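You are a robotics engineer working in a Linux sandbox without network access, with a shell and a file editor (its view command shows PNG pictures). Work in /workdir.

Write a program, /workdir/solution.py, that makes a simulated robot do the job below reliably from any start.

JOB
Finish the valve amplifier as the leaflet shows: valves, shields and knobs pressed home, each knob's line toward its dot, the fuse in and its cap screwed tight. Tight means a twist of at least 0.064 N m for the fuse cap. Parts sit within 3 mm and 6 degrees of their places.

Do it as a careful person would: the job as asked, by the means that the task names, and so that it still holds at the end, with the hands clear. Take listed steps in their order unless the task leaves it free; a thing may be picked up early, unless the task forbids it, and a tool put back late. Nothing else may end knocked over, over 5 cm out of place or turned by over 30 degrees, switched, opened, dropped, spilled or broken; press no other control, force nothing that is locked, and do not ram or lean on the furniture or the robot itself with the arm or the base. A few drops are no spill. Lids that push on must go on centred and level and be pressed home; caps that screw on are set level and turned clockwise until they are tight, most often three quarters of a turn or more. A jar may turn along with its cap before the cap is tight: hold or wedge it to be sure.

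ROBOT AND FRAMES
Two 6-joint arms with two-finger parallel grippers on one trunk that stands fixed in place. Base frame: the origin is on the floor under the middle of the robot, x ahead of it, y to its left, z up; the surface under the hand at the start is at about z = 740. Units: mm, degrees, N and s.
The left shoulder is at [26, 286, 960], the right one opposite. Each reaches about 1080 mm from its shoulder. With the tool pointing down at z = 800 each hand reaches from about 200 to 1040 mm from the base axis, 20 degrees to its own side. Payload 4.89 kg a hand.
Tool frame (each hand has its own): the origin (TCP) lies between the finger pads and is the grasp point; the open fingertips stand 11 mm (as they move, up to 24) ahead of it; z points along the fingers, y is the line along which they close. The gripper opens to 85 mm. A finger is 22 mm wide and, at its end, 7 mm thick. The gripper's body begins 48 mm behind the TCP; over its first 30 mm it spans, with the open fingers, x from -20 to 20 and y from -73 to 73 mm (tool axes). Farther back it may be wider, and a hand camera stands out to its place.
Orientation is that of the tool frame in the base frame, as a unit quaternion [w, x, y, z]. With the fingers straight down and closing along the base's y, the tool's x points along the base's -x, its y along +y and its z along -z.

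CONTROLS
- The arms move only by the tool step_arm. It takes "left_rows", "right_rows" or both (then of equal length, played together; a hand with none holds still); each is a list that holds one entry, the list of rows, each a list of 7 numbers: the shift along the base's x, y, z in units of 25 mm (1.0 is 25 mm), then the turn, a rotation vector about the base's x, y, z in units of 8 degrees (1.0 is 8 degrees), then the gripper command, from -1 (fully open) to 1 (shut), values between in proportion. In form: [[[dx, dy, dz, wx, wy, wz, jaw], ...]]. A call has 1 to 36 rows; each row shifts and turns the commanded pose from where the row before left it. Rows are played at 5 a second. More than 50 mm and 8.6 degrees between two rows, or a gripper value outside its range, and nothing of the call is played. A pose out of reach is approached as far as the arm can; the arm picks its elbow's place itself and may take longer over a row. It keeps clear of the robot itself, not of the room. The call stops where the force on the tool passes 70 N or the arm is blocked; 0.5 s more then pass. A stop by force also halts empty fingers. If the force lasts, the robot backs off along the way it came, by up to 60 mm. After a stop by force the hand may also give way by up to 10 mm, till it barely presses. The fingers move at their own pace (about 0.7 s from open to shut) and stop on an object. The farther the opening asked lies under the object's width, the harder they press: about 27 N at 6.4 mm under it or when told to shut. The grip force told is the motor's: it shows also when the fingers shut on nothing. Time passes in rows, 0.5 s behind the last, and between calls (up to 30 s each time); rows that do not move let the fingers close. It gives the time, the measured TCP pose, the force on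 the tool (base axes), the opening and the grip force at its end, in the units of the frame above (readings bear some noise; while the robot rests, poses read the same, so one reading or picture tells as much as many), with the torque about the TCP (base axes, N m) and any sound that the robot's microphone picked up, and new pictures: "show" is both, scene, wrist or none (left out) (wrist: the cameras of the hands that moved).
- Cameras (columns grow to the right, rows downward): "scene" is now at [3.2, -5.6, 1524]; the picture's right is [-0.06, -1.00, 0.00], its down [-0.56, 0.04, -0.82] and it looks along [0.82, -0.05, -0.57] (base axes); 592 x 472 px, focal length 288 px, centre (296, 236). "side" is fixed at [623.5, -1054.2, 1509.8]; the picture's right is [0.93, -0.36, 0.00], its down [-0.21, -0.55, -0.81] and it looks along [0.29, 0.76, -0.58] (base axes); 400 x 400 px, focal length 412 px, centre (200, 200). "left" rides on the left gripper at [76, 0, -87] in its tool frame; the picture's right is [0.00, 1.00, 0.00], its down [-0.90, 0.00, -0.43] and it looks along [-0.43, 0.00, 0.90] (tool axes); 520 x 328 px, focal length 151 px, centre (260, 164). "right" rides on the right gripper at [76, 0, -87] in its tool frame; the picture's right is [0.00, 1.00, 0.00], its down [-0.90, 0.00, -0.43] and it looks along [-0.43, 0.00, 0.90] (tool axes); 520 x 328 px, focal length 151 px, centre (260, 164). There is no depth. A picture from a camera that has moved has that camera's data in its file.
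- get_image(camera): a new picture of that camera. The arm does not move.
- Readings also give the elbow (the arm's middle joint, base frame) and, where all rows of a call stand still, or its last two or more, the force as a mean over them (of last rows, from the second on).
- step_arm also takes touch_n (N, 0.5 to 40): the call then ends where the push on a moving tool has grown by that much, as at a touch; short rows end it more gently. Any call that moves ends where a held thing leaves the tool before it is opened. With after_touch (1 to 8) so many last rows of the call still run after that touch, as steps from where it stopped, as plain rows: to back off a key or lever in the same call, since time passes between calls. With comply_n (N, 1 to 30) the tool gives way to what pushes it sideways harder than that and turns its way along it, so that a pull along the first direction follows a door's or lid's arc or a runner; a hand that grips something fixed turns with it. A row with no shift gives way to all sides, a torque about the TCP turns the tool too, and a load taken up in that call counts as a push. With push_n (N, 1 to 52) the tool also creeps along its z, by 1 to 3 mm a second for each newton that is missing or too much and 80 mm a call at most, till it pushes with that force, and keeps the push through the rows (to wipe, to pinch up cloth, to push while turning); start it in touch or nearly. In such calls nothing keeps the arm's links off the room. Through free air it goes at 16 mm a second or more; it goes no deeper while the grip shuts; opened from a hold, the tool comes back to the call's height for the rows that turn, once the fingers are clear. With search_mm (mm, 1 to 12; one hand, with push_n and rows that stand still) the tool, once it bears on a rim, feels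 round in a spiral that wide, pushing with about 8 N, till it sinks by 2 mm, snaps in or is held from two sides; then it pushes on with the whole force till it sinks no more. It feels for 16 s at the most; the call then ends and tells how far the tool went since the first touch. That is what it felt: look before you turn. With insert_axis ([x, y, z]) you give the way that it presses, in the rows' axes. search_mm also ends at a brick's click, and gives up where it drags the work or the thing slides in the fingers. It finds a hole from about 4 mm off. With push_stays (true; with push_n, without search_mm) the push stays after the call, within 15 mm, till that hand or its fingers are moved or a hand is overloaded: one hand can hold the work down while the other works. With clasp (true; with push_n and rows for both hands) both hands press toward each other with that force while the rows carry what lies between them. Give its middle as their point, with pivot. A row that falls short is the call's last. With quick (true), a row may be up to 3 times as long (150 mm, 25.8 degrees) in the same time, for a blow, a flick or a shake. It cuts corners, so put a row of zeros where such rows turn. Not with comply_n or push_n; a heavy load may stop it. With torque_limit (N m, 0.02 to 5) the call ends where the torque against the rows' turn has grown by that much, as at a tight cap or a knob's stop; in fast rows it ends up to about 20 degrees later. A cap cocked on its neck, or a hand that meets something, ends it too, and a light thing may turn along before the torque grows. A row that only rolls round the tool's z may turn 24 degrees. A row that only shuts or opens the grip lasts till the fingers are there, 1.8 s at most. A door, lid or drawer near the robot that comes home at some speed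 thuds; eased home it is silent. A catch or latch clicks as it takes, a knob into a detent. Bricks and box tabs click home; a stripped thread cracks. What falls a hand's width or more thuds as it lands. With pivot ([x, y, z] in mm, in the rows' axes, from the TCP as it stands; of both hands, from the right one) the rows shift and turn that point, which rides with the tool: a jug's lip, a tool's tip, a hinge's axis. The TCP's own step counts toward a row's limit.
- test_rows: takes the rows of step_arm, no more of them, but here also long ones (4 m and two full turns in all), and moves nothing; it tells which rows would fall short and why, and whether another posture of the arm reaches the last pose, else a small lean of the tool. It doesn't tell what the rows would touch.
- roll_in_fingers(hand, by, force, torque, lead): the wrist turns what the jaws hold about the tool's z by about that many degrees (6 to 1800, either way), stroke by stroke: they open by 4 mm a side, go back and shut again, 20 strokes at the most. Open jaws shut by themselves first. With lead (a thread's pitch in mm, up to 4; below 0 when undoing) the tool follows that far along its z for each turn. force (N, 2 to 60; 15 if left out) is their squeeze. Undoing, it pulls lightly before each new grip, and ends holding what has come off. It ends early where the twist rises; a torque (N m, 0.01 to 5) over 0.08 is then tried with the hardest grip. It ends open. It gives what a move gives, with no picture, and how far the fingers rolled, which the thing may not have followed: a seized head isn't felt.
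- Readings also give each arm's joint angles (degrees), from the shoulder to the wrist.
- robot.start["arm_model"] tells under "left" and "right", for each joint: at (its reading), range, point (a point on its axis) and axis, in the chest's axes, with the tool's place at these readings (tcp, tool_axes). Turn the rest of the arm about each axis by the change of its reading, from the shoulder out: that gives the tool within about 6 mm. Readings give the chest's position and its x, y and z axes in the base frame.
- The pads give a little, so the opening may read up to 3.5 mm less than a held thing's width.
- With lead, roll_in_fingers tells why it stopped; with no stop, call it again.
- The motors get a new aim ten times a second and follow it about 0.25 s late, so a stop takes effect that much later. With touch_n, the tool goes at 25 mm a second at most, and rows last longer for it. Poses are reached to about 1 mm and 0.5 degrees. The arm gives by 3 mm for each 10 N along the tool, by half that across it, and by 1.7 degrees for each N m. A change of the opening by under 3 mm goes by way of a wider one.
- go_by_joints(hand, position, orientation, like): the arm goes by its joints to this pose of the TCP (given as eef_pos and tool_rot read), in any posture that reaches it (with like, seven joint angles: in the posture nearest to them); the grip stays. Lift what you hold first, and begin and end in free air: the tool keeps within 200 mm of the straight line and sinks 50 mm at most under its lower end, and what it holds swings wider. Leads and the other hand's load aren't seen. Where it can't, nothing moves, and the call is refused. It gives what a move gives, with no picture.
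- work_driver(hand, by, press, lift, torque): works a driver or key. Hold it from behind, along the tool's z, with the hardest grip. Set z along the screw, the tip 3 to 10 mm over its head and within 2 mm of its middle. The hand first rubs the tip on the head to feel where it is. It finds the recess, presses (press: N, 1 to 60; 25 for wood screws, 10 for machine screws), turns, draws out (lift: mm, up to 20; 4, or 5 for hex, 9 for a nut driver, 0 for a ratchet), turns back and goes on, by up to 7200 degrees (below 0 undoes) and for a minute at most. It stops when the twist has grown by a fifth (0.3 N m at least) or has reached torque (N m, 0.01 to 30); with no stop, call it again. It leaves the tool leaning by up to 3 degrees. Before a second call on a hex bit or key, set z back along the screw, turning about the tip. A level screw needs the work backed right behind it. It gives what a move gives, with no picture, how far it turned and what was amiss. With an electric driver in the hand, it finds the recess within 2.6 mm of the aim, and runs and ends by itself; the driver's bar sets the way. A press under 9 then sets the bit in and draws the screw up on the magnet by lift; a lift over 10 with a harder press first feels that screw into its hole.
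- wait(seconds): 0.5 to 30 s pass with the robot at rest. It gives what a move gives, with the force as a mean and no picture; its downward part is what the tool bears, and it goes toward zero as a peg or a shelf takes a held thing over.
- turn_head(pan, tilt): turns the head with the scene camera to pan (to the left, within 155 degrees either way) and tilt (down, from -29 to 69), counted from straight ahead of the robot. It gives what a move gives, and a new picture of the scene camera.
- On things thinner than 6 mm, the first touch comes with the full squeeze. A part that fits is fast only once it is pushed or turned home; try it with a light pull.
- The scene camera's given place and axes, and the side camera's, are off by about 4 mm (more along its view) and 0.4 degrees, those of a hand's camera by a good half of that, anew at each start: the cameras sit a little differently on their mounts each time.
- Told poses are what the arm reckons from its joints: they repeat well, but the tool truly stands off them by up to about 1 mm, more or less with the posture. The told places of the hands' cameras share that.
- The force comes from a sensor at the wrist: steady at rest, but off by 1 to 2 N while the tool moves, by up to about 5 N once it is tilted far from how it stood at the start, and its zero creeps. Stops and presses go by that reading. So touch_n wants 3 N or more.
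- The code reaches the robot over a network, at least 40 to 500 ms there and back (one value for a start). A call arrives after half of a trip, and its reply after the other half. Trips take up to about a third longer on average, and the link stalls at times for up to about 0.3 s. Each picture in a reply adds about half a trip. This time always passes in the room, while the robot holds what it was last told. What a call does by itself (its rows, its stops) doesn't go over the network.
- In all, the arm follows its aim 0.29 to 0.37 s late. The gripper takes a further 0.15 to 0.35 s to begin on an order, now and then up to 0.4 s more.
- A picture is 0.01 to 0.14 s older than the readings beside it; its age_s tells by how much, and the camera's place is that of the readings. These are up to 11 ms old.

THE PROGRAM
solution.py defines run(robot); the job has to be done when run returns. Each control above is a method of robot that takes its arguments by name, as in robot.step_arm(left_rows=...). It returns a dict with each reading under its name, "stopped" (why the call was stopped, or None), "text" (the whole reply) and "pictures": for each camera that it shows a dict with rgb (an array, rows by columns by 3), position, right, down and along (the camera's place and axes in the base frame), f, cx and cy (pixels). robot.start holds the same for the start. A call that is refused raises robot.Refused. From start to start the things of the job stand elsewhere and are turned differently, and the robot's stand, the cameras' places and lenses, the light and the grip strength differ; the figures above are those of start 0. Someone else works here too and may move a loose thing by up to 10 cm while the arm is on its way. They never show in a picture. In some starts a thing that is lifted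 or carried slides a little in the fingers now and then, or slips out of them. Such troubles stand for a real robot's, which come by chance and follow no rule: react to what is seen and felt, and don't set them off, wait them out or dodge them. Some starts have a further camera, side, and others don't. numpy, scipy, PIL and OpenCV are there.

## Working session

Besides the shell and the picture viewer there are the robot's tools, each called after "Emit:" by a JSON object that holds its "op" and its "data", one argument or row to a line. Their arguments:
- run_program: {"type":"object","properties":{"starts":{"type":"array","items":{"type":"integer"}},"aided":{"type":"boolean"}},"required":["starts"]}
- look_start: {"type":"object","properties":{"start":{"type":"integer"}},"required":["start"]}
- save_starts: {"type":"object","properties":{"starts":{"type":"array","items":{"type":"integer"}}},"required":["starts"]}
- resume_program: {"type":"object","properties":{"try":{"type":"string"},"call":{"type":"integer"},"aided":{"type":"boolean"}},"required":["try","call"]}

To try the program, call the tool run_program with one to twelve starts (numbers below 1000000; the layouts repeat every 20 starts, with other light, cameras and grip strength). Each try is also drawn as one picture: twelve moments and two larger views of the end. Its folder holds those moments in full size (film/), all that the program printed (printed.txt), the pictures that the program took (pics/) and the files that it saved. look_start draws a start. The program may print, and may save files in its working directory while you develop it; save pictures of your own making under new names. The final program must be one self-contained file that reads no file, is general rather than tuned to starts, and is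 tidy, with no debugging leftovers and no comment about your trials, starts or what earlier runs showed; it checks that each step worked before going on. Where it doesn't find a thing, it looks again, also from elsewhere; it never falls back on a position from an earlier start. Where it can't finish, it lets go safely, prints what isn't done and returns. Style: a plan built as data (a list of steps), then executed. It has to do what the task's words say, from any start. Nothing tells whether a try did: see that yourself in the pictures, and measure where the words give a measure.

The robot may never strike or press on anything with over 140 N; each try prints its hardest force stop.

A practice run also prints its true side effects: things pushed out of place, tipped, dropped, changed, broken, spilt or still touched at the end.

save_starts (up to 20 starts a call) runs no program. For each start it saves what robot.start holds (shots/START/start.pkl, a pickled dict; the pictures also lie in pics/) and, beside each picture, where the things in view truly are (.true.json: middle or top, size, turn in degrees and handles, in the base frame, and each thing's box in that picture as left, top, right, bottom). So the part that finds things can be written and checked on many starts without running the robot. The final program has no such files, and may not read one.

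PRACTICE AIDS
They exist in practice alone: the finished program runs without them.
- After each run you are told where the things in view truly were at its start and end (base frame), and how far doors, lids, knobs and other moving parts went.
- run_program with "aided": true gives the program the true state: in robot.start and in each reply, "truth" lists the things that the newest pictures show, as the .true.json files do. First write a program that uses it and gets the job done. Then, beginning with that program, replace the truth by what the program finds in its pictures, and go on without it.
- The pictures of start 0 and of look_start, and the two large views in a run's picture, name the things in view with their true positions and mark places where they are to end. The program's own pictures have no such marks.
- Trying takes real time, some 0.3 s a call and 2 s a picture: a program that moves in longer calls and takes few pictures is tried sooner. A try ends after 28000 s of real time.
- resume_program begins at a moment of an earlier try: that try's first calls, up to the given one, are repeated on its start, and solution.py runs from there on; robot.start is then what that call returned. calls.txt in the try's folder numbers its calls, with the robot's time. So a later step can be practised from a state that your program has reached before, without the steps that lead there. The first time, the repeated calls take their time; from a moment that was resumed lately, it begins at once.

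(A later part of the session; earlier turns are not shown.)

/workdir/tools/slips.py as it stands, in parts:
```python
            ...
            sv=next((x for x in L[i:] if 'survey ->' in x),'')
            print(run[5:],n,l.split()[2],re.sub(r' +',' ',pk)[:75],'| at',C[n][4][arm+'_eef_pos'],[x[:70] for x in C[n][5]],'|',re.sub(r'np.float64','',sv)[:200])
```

```bash
cd /workdir && for r in 127 134; do echo == $r; awk '/DROP fuse /{f=1} f' runs/020_start$r/notes.txt | grep -v -e refit_chassis -e "let_go ->" -e free_hands -e "inspect -> [cv]" | sed -e 's/np.float64//g' -e 's/  */ /g' -e 's/stopped in row \([0-9]*\) ([a-z]* hand): the force on the tool changed by as much.*/TOUCH row \1/' | cut -c1-150 | head -42; done
```

```text
== 127
346 920 DROP fuse [687.8 344.5 828.5]
368 980 inspect -> fuse True trust 0.4 err [-5.4 -6.3 0.2] tilt 91/90
368 980 survey -> 15 [('fuse', [682.0, 353.0, 769.0], 91, (0.42))] [977.5 67.8 739.1]
373 995 inspect -> fuse True trust 0.3 err [-0.3 0.6 0.4] tilt 90/90
373 995 pick_up left fuse [686.7 359.6 769.4] tilt 90.4 pitch 45.0 cost 12.5 [540.4 119.3 738.9]
374 999 close_on err [-0.3 0.6 0.4] tilt 90/90 open 18
378 1007 close_on -> True 5.5
379 1008 pick_up -> True 5.5
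380 1010 step_arm ['stopped in row 4 (left hand): the held thing left the tool; the commanded pose is now the measured one']
380 1010 set_down RAISED Trouble('the fuse slipped out of the fingers')
404 1074 inspect -> fuse True trust 0.2 err [-1.4 -0.8 -0.1] tilt 90/91
404 1074 survey -> 15 [('fuse', [743.0, 374.0, 769.0], 90, (0.21))] [977.4 68.8 738.9]
409 1087 inspect -> fuse True trust 0.3 err [ 0.1 -0.3 -0.4] tilt 89/91
409 1087 pick_up left fuse [744.1 374.7 768.6] tilt 88.6 pitch 45.0 cost 12.2 [570.4 119.5 738.8]
410 1093 close_on err [ 0.1 -0.3 -0.4] tilt 89/91 open 18
415 1102 close_on -> False 17.9
415 1102 pick_up -> False 17.9
417 1107 inspect -> fuse True trust 0.2 err [9. 0.3 1.7] tilt 0/144
417 1107 pick_up left fuse [750. 376.3 768.7] tilt 0.0 pitch 0.0 cost 8.7 fuse
418 1110 close_on err [ 7. -1. 1.7] tilt 0/144 open 18
422 1118 close_on -> True 6.4
423 1119 pick_up -> True 6.4
427 1146 step_arm ['the left tool went since the first touch: [2.9, 5.2, -7.6]']
427 1146 press -> False foot [79.1 -5.1 -2. ]
432 1172 step_arm ['the left tool went since the first touch: [-5.5, -0.5, -0.6]']
432 1172 press -> False foot [ 85.4 -13. -2.3]
435 1176 press_top fuse err [ 4.8 -3.6 -42.3] tilt 0/151
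441 1189 press_top RAISED Trouble('the fuse stands -13 mm off its height')
441 1189 insert RAISED Trouble('the fuse stands -13 mm off its height')
474 1278 inspect -> fuse False trust 0.1 err [-20.9 356.5 -26.9] tilt 0/90
474 1278 survey -> 14 [] [975.1 68.2 742.8]
498 1332 inspect -> fuse False trust 0.2 err [-20.5 357.1 -26.9] tilt 0/90
512 1372 inspect -> fuse False trust 0.2 err [-20.8 357.3 -27. ] tilt 0/90
512 1372 survey -> 14 [] [976.2 68.7 741.5]
545 1445 survey -> 14 [] [975.1 69.3 742.9]
== 134
325 785 DROP fuse [636.7 294.6 827.7]
347 843 inspect -> fuse True trust 0.2 err [-0.4 -0.2 -0.1] tilt 89/90
347 843 survey -> 15 [('fuse', [627.0, 301.0, 769.0], 89, (0.19))] [923.6 44.9 743.5]
349 848 inspect -> fuse True trust 0.4 err [ 9.6 -7.2 -0.5] tilt 0/90
349 848 pick_up left fuse [636.6 293.8 768.5] tilt 0.0 pitch 0.0 cost 6.0 fuse
350 850 pick_up -> False 18.5
352 855 inspect -> fuse True trust 0.4 err [ 9.5 -7.6 -0.5] tilt 0/90
352 855 pick_up left fuse [636.5 293.4 768.5] tilt 0.0 pitch 0.0 cost 8.4 fuse
353 858 close_on err [ 8.8 -8. -0.5] tilt 0/90 open 18
358 867 close_on -> False 17.9
358 867 pick_up -> False 17.9
360 872 inspect -> fuse True trust 0.4 err [ 9.2 -7.5 -0.5] tilt 0/90
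360 872 pick_up left fuse [636.2 293.5 768.5] tilt 0.0 pitch 0.0 cost 10.4 fuse
361 876 close_on err [ 8. -5.3 -0.5] tilt 0/90 open 18
366 885 close_on -> False 17.9
366 885 pick_up -> False 17.9
371 901 inspect -> fuse True trust 0.3 err [ 0.3 -0.8 -0.3] tilt 89/90
371 901 pick_up left fuse [627.3 300.2 768.7] tilt 88.9 pitch 45.0 cost 19.0 [519.8 99.2 738.3]
372 906 close_on err [ 0.3 -0.8 -0.3] tilt 89/90 open 18
376 913 close_on -> True 5.6
377 914 step_arm ['stopped in row 3 (left hand): the held thing left the tool; the commanded pose is now the measured one']
377 914 pick_up RAISED Trouble('the fuse slipped out of the fingers')
397 957 inspect -> fuse True trust 0.5 err [ 9.2 -6.9 -0.4] tilt 0/90
397 957 survey -> 15 [] [926.3 45.2 738.3]
399 961 inspect -> fuse True trust 0.5 err [ 9.1 -7. -0.4] tilt 0/90
399 961 pick_up left fuse [638.1 295. 768.6] tilt 0.0 pitch 0.0 cost 5.8 fuse
400 963 pick_up -> False 18.5
402 967 inspect -> fuse True trust 0.5 err [ 9.2 -7.4 -0.4] tilt 0/90
402 967 pick_up left fuse [638.2 294.6 768.6] tilt 0.0 pitch 0.0 cost 7.8 fuse
403 971 close_on err [ 9.6 -7.4 -0.4] tilt 0/90 open 18
408 980 close_on -> False 17.9
408 980 pick_up -> False 17.9
410 985 inspect -> fuse True trust 0.6 err [ 9.3 -7.3 -0.4] tilt 0/90
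410 985 pick_up left fuse [638.3 294.7 768.6] tilt 0.0 pitch 0.0 cost 9.8 fuse
411 988 close_on err [ 8.3 -6.5 -0.4] tilt 0/90 open 18
416 998 close_on -> False 17.9
416 998 pick_up -> False 17.9
419 1005 inspect -> fuse True trust 0.5 err [ 8.8 -7. -0.4] tilt 0/90
419 1005 pick_up left fuse [637.8 295. 768.6] tilt 0.0 pitch 0.0 cost 13.0 fuse
420 1011 close_on err [ 8.3 -7.1 -0.4] tilt 0/90 open 18
425 1020 close_on -> False 17.9
425 1020 pick_up -> False 17.9
```

```bash
cd /workdir && ls && cat build.sh && wc -l src/*
```

```text
__pycache__
build.sh
data
dev_collect.py
dev_log.py
dev_main.py
dev_mess.py
eps
hook_drop.py
keep_clean1.py
lib0.py
mess.sh
nets
pics
runs
shots
solution.py
src
src_old1
src_old2
start0
tools
v
#!/bin/sh
# build.sh [dev [HOOKFILE]] : src -> solution.py
cd /workdir; cat src/*.py > solution.py
[ "$1" = dev ] && { python3 -c "import sys;print('TRUSTING =',repr(open(sys.argv[1]).read() if len(sys.argv)>1 else ''))" $2; cat dev_log.py dev_main.py; } >> solution.py
python3 -m py_compile solution.py && wc -l solution.py
   143 src/10_geometry.py
   212 src/20_kit.py
   177 src/30_arm.py
   147 src/40_view.py
   108 src/45_network.py
   170 src/48_parts.py
    95 src/50_travel.py
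   228 src/60_grips.py
   173 src/70_setup.py
   219 src/80_work.py
    54 src/90_plan.py
   761 src/99_weights.py
  2487 total
```

```bash
cd /workdir && cat src/80_work.py
```

```text
# -------------------------------------------------------------------------------- doing the work


class Fitter(Workplace):
    """Handles the parts."""

    def open_for(self, arm, part, grip):
        """The opening with which the fingers pass the part and all around it."""
        return Scene(self.bench, part, part.seat).stance(arm, part.pose, grip)[1]

    def close_on(self, arm, part, grip):
        """From over a part, comes down and shuts the fingers. If they don't get it, opens and goes back up."""
        pose, opening = part.pose @ grip, arm.opening
        arm.move(between(arm.pose, hover_over(part, pose)))
        if arm.lower_to(pose) < 3:
            arm.set_opening(0)
            if arm.holds(part.kind):
                return True
            arm.set_opening(opening)
        arm.rise_to(hover_over(part, pose).p[2])
        return False

    def pick_up(self, move, views):
        """Takes a part, unless a last look shows that it isn't where the views had it."""
        arm, part = move.arm, move.part
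        arm.opening, before = self.open_for(arm, part, move.grip), replace(part)
        part.tries += (part.pose.R @ move.grip.R,)
        view = self.look(arm, hover_over(part, part.pose @ move.grip), part.middle[2])
        if evidence(part, [view]) < 0.08 * sightings(self.bench, part, [view]) and len(part.tries) < 3:
            return False
        update_parts(self.bench, views + [view], part)
        if part not in self.bench.parts or part.upright != before.upright or norm(part.ends - before.ends) > 12:
            return False
        if self.open_for(arm, part, move.grip) is None or abs(roll_between(before.pose, part.pose)) > 25:
            part.pose = before.pose
        if not self.close_on(arm, part, move.grip):
            return False
        arm.load = Load(part, part.pose.inverse() @ arm.pose)
        arm.rise_to(hover_over(part, arm.pose).p[2])
        return True

    def let_go(self, arm, pose, seat=None):
        """Opens the fingers on the part, which is now at a pose, and rises clear of it."""
        (part, grip), arm.load = arm.load, None
        part.pose, part.seat, part.tries = pose, seat, ()
        arm.set_opening(self.open_for(arm, part, grip) or 2 * part.kind.radius + 5)
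        if not part.upright:
            part.pose = lying(*part.ends)
        elif part.kind is not KNOB:
            part.pose = level(pose.p)
        arm.rise_to(hover_over(part, arm.pose).p[2])

    def set_down(self, arm, goal):
        place = goal @ arm.load.grip
        self.go(arm, place.shifted(Z * 28))
        arm.lower_to(place.shifted(-Z * 7), slow=14)
        self.let_go(arm, goal)

    def put_away(self, arm):
        """Sets a held part down on a free spot, standing if the grip allows it."""
        part, grip = arm.load
        scene, spots = Scene(self.bench, part), free_spots(self.bench, part)
        for goal in [*map(level, spots), *(laid(part.kind, spot, way) for spot in spots for way in (0, 90, 180, 270))]:
            if costs := scene.costs(arm, goal, grip):
                return self.set_down(arm, goal @ spun(min(costs, key=costs.get)))
        raise Trouble(f"there is no place to put the {part.kind.name} down")

    def press(self, arm, force, search):
        """Presses straight down, feeling round for a hole if asked. Returns whether something snapped home."""
        if search:
            arm.play([arm.pose] * 5, push_n=force, search_mm=search, insert_axis=[0, 0, -1])
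        else:
            arm.play(between(arm.pose, arm.pose.shifted(-Z * 32), 1.2), touch_n=force)
        return arm.heard("snap")

    def insert(self, move):
        """Brings the held part over its seat, feels it in and presses it home."""
        arm, kind, seat = move.arm, move.part.kind, move.seat

        def home():
            return level(self.bench.seat_pose(seat).p, move.goal.yaw)

        def place(height):
            return (home() @ arm.load.grip).shifted(Z * height)

        depth = kind.entry - kind.home
        if self.refit_chassis([self.go(arm, place(depth + 22), look=True)]) < 0.2:
            raise Trouble("the chassis isn't where it was")
        for search in kind.searches:
            arm.move(between(arm.pose, place(depth + 22)))
            arm.lower_to(place(depth + 3), slow=0)
            snapped = self.press(arm, kind.push, search)
            arm.check_load()
            miss = arm.pose.p - place(0).p
            if snapped or (miss[2] < min(depth / 2, 6) and norm(miss[:2]) < 6):
                break
            arm.rise_to(place(depth + 22).p[2])
        else:
            raise Trouble(f"the {seat.name} doesn't go in")
        self.let_go(arm, home(), seat)
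        if not snapped:
            self.press_top(move.part)

    def press_top(self, part):
        """Presses a fitted part home with the shut fingers, and checks its height."""
        move = top_grip(self.bench, self.arms, part)
        arm, top = move.arm, Pose(part.ends[1] + Z * fingertip(0), (part.pose @ move.grip).R)
        self.go(arm, top.shifted(Z * 30))
        arm.set_opening(0)
        arm.lower_to(top.shifted(-Z * 4), slow=14)
        arm.play([arm.pose] * 8, push_n=part.kind.push)
        height, snapped = arm.pose.p[2] - top.p[2], arm.heard("snap")
        arm.rise_to(top.p[2] + 30)
        if not snapped and abs(height) > 3:
            self.bench.parts.remove(part)
            raise Trouble(f"the {part.seat.name} stands {height:.0f} mm off its height")

    def carry(self, choose):
        """Looks at the part of the next carry and, if the carry is still the best, makes it. Returns
        whether there was one."""
        move, seen = choose(), {}
        while move and move.part not in seen and len(seen) < 5:
            seen[move.part] = self.inspect(move.arm, move.part)
            move = choose()
        if move and move.part in seen and self.pick_up(move, seen[move.part]):
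            if move.seat:
                self.insert(move)
            else:
                self.set_down(move.arm, move.goal)
        return move is not None

    def make_room(self):
        for _ in range(6):
            if not self.carry(lambda: rescue(self.bench, self.arms)):
                return

    def fit(self, seat):
        for _ in range(8):
            if not self.bench.fitted(seat):
                self.carry(lambda: next_move(self.bench, self.arms, seat))
        if not self.bench.fitted(seat):
            raise Trouble(f"the {seat.kind.name} couldn't be picked up")

    def grip_fitted(self, part, twists):
        """Shuts a hand on a fitted part, with room to turn it through these twists."""
        move = top_grip(self.bench, self.arms, part, twists)
        arm = move.arm
        part.tries += (part.pose.R @ move.grip.R,)
        self.go(arm, hover_over(part, part.pose @ move.grip))
        arm.set_opening(self.open_for(arm, part, move.grip))
        self.refit_chassis([arm.move([arm.pose], look=True)])
        if not self.close_on(arm, part, move.grip):
            raise Trouble(f"the {part.seat.name} couldn't be gripped")
        return arm

    def roll(self, arm, by, **options):
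        """Turns the cap along its thread, stroke by stroke. Returns why that ended early, or ""."""
        lead = CAP_PITCH if by > 0 else -CAP_PITCH
        arm.reply = self.robot.roll_in_fingers(hand=arm.name, by=by, lead=lead, **options)
        arm.pose, arm.opening = arm.measured(), arm.reading("opening")
        return arm.reply["stopped"] or ""

    def screw_tight(self, seat):
        """Turns the cap clockwise till the twist rises. If it binds before it has run down its thread,
        or never, it is undone for another try."""
        self.fit(seat)
        cap = self.bench.fitted(seat)
        arm = self.grip_fitted(cap, (-60, -30, 0, 30, 60))
        load, rolled, stopped = Load(cap, cap.pose.inverse() @ arm.pose), 0.0, ""
        while not stopped and rolled < 2000:
            stopped = self.roll(arm, 540, force=15, torque=CAP_TORQUE)
            rolled += abs(arm.reply["fingers rolled"])
        if "torque asked for" not in stopped or rolled < 270:
            self.roll(arm, -min(rolled + 180, 1800), force=25)
            if arm.holds(CAP):
                cap.seat, arm.load, arm.opening = None, load, 0
            raise Trouble(f"the cap wasn't tight after {rolled:.0f} degrees")
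        cap.pose = self.bench.chassis @ level((seat.x, seat.y, CAP_TIGHT_FOOT))
        arm.rise_to(hover_over(cap, arm.pose).p[2])

    def point_at_dot(self, seat):
        """Turns a knob till the pictures show its line toward its dot."""
        knob = self.bench.fitted(seat)
        arm = min(self.arms, key=lambda arm: norm(arm.pose.p - knob.middle))
        for _ in range(4):
            views = self.views_of(arm, knob, knob.summit + 125, (-30 * Y, 30 * Y))
            if not views:
                raise Trouble(f"the {seat.name} can't be looked at")
            self.refit_chassis(views)
            knob.pose = level(knob.pose.p, line_yaw(self.bench, knob, views))
            miss = wrap(self.bench.chassis.yaw - knob.pose.yaw)
            if abs(miss) < 2.5:
                return
            twist = np.clip(miss, -70, 70)
            arm = self.grip_fitted(knob, (0, twist / 2, twist))
            arm.load = Load(knob, knob.pose.inverse() @ arm.pose)
            turned = knob.pose @ spun(twist)
            arm.move(between(arm.pose, turned @ arm.load.grip, degrees=4))
            self.let_go(arm, turned, seat)
        raise Trouble(f"the {seat.name} is {miss:.0f} degrees off its dot")

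    def free_hands(self):
        """Puts down what a hand still holds, and lifts both hands over everything."""
        for arm in self.arms:
            arm.pose = arm.measured()
            if arm.load and arm.load.part.seat is None and arm.holds(arm.load.part.kind):
                arm.rise_to(max(arm.pose.p[2], self.bench.chassis.p[2] + 60))
                self.put_away(arm)
            elif arm.load and arm.load.part.seat is None:
                self.bench.parts.remove(arm.load.part)
            arm.load = None
            arm.set_opening(max(arm.opening, arm.reading("opening") + 6))
            arm.move(between(arm.pose, pulled_in(arm, arm.pose.shifted(Z * max(940 - arm.pose.p[2], 0))), 20))

    def clear_hands(self):
        for arm in sorted(self.arms, key=lambda arm: -arm.pose.p[1] * arm.side):
            self.park(arm)
```

```bash
cd /workdir && cat src/48_parts.py src/90_plan.py
```

```text
# ------------------------------------------------------------------- parts from several views


def crossings(marks):
    """The points where lines of sight from different views meet."""
    i, j = np.nonzero(marks.view[:, None] < marks.view)
    normal = np.cross(marks.ray[i], marks.ray[j])
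    sine, apart = norm(normal, axis=1), marks.origin[j] - marks.origin[i]
    along = (np.cross(apart, marks.ray[j]) * normal).sum(1) / (sine ** 2 + 1e-9)
    points = marks.origin[i] + along[:, None] * marks.ray[i]
    points = points[(sine > 0.15) & (abs((apart * unit(normal)).sum(1)) < 4) & (abs(points[:, 2] - TABLE_Z - 80) < 95)]
    return points[np.unique(points // 3, axis=0, return_index=True)[1]]


def guesses(bench, kind, marks):
    """Pairs (foot, top) where parts of a kind might be: known, standing on either end, lying or leaning."""
    def at_height(marks, z):
        return marks.origin + marks.ray * ((z - marks.origin[:, 2]) / marks.ray[:, 2])[:, None]

    def pairs(feet, tops):
        fitting = abs(norm(feet[:, None] - tops, axis=2) - kind.length) < 3 + 0.08 * kind.length
        return [(feet[i], tops[j]) for i, j in np.argwhere(fitting)]

    marks = marks.where(marks.scores[:, KINDS.index(kind)] > 0.12)
    feet, tops = marks.where(marks.end == 0), marks.where(marks.end == 1)
    found = [part.ends for part in bench.loose(kind)] + pairs(crossings(feet), crossings(tops))
    for floor in (frame.p[2] for frame, _, _ in bench.slabs()):
        for foot in {floor, floor - kind.sunk * (floor == bench.rack.p[2])}:
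            found += [(top - Z * kind.length, top) for top in at_height(tops, foot + kind.length)
                      if bench.floor_z(top) == floor]
        found += [(foot, foot - Z * kind.length) for foot in at_height(feet, floor + kind.length)
                  if bench.floor_z(foot) == floor and kind in (SHIELD, KNOB, CAP)]
        found += [ends for ends in pairs(at_height(feet, floor + kind.radius), at_height(tops, floor + kind.width / 2))
                  if floor in map(bench.floor_z, ends)]
    return np.reshape(found, (-1, 2, 3))


def rest_gaps(bench, kind, ends):
    """How high a part's two resting places are over their floors."""
    along, radii = kind.rests
    axis = unit(ends[1] - ends[0])
    points = ends.mean(0) + np.outer(along - kind.length / 2, axis)
    return points[:, 2] - radii * norm(axis[:2]) - [bench.floor_z(point) for point in points]


def plausibility(bench, kind, ends, solids):
    """Parts mostly stand or lie on a floor and seldom lean. They don't float or pass through solids."""
    slope = abs(unit(ends[1] - ends[0])[2])
    if slope > 0.999:
        return 1.0
    lowest = rest_gaps(bench, kind, ends).min() - slope * kind.rests[0][0]
    return ((0.9 if slope < 0.3 else 0.7) * (1 if -kind.sunk - 6 < lowest < 9 else 0.5)
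            * (gaps(np.linspace(*ends, 7), solids).min() > -3))


def fit_part(bench, kind, ends, marks):
    """The part that best meets the marks near two ends. One that stands is put plumb on its floor."""
    def weighted(ends):
        support = marks.support(kind, ends, 3.5)
        near = marks.where(support > 0.02)
        return near, support[support > 0.02, None] * (200 / norm(near.origin - ends.mean(0), axis=1)[:, None]) ** 1.5

    def free(state, resting):
        now = state.reshape(2, 3)
        return np.r_[(near.offsets(now) * weight).ravel(), 2 * (norm(now[1] - now[0]) - kind.length),
                     0.05 * (now - ends).ravel(), 1.2 * rest_gaps(bench, kind, now)[resting] if any(resting) else []]

    def standing(xy):
        return np.r_[xy, floor] + np.outer((1 - upper, upper), Z * kind.length)

    resting = [False, False]
    for _ in range(3):
        near, weight = weighted(ends)
        ends = least_squares(free, ends.ravel(), loss="soft_l1", f_scale=0.7, args=(resting,)).x.reshape(2, 3)
        axis = unit(ends[1] - ends[0])
        resting = (rest_gaps(bench, kind, ends) < 4) & (abs(axis[2]) < 0.4)
    upper = int(axis[2] > 0)
    low, high = ends[1 - upper], ends[upper]
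    floor = min(bench.rest_z(kind, low), bench.floor_z(low), key=lambda z: abs(high[2] - kind.length - z))
    if angle_between(high - low, Z) < 5 + 220 / kind.length and -9 < high[2] - kind.length - floor < 5:
        weight = weight * (1 + (near.end[:, None] == upper))
        xy = least_squares(lambda xy: (near.offsets(standing(xy)) * weight).ravel(), high[:2],
                           loss="soft_l1", f_scale=0.7).x
        return Part(kind, lying(*standing(xy)))
    if kind is FUSE and axis @ (2 * Z - X) < 0:      # either end may be its top
        axis = -axis
    return Part(kind, lying(*(ends.mean(0) + np.outer((-0.5, 0.5), axis * kind.length))))


def screens(bench, part):
    """The solids that may hide a part."""
    solids = bench.obstacles(part, part.seat)
    return solids[gaps(part.middle, solids) > 0]


def sightings(bench, part, views):
    """How many times an end of a part should show in the views."""
    solids, probes = screens(bench, part), part.pose.at([Z * min(12, part.kind.length / 2), Z * part.kind.length])
    return sum(view.sees(probe, solids) for view in views for probe in probes)


def all_marks(views):
    return Marks(*map(np.concatenate, zip(*(view.marks for view in views))))


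def evidence(part, views):
    return all_marks(views).support(part.kind, part.ends).sum()


def find_parts(bench, views):
    """The loose parts that the views show, the best supported first."""
    marks, fitted = all_marks(views), [part for part in bench.parts if part.seat]
    unused = np.ones(len(marks.end))
    for part in fitted:
        unused[norm(marks.offsets(part.ends), axis=1) < 5] = 0
    options = [(kind, ends) for kind in KINDS for ends in guesses(bench, kind, marks)]
    solids = replace(bench, parts=fitted).obstacles()
    support = np.reshape([marks.support(kind, ends) * plausibility(bench, kind, ends, solids)
                          for kind, ends in options], (len(options), len(unused)))
    parts = []
    while options and (totals := support @ unused).max() > 0.6:
        best = totals.argmax()
        part = fit_part(bench, *options[best], marks.where(unused > 0))
        support[[kind is part.kind and norm(ends - options[best][1]) < 5 for kind, ends in options]] = 0
        seen = marks.support(part.kind, part.ends) @ unused
        part.trust = min(seen / max(sightings(bench, part, views), 3), 1)
        if (part.trust > 0.12 and bench.on_table(part.middle)
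                and gaps(part.middle, [other.solid for other in parts + fitted]).min(initial=9) > 2):
            parts.append(part)
            unused[(norm(marks.offsets(np.array([part.ends, part.ends[::-1]])), axis=2) < 6).any(0)] = 0
    return parts


def line_yaw(bench, knob, views):
    """The yaw of an upright knob, from the dark line on its top."""
    yaws, sideways, outward = np.arange(0, 360.0), np.arange(-1.6, 1.7, 0.2), np.linspace(-3, 3, 9)
    along = np.c_[-np.sin(np.radians(yaws)), np.cos(np.radians(yaws)), 0 * yaws][:, None, None]
    points = knob.ends[1] + along * (5.2 + outward[:, None]) + np.cross(along, Z) * sideways[:, None, None]
    total, solids = np.zeros(len(yaws)), screens(bench, knob)
    for view in (view for view in views if view.sees(knob.ends[1], solids)):
        light = view.sample(view.project(points.reshape(len(yaws), -1, 3)), view.smooth).mean(2)
        dark = np.maximum(1 - light / np.percentile(light, 70), 0).reshape(points.shape[:3]).mean(2)
        total += (dark * np.exp(-0.5 * (sideways / 3.5) ** 2)).max(1) * (150 / norm(view.camera.p - knob.middle)) ** 2
    weight = np.maximum(total - 0.9 * total.max(), 0) * (abs(wrap(yaws - total.argmax())) < 30)
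    return total.argmax() + weight @ wrap(yaws - total.argmax()) / (weight.sum() + 1e-9)


def update_parts(bench, views, target=None):
    """Brings the list of loose parts up to date: all of them, or those around one part."""
    def inside(part):
        return centre is None or norm((part.middle - centre)[:2]) < 150

    centre, known, confirmed = target and target.middle, bench.loose(), []
    for part in filter(inside, find_parts(bench, views)):
        if part.kind is KNOB and part.upright:
            part.pose = level(part.pose.p, line_yaw(bench, part, views))
        old = next((old for old in known if old.kind is part.kind and norm(old.middle - part.middle) < 20), None)
        if old:
            known.remove(old)
            if target in (None, old) or evidence(old, views) < 0.5 * evidence(part, views):
                old.pose, old.trust = part.pose, part.trust
        confirmed.append(old or part)
    unseen = [part for part in known if part is not target
              and not (inside(part) and evidence(part, views) < 0.1 * (sightings(bench, part, views) - 2.5))
              and gaps(part.middle, [other.solid for other in confirmed]).min(initial=9) > 2]
    parts = [part for part in bench.parts if part.seat] + sorted(confirmed + unseen, key=lambda part: -part.trust)
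    bench.parts = [part for i, part in enumerate(parts) if part.seat or part.trust > 0.45
                   or sum(other.kind is part.kind for other in parts[:i]) < part.kind.count]


# ------------------------------------------------------------------------------------ the plan

ATTEMPTS = 5


class Step(NamedTuple):
    goal: str
    action: Callable
    arguments: tuple = ()


def build_plan(fitter):
    plan = [Step("find the chassis", fitter.find_bench),
            *(Step(f"calibrate the {arm.name} camera", fitter.calibrate, (arm,)) for arm in fitter.arms),
            Step("find the parts", fitter.survey),
            Step("move parts that would get hemmed in", fitter.make_room)]
    for seat in SEATS:
        plan.append(Step(f"fit the {seat.name}", fitter.fit, (seat,)))
        if seat.kind is CAP:
            plan.append(Step("screw the fuse cap tight", fitter.screw_tight, (seat,)))
        if seat.kind is KNOB:
            plan.append(Step(f"turn the {seat.name} to its dot", fitter.point_at_dot, (seat,)))
    return plan + [Step("take the hands clear", fitter.clear_hands)]


def worked(robot, step):
    try:
        step.action(*step.arguments)
        return True
    except (Trouble, robot.Refused) as trouble:
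        print(f"Couldn't {step.goal}: {trouble}.")
        return False


def run(robot):
    fitter = Fitter(robot)
    plan = build_plan(fitter)
    let_go, look_again = Step("let go", fitter.free_hands), Step("look again", fitter.survey)
    for index, step in enumerate(plan):
        ready = True
        for _ in range(ATTEMPTS):
            if ready and worked(robot, step):
                break
            ready = worked(robot, let_go)
            if ready and fitter.bench and fitter.bench.parts:
                worked(robot, look_again)
        else:
            if fitter.bench:
                worked(robot, plan[-1])
            print("Not done:", "; ".join(step.goal for step in plan[index:]))
            return
    print("The amplifier is finished.")
```

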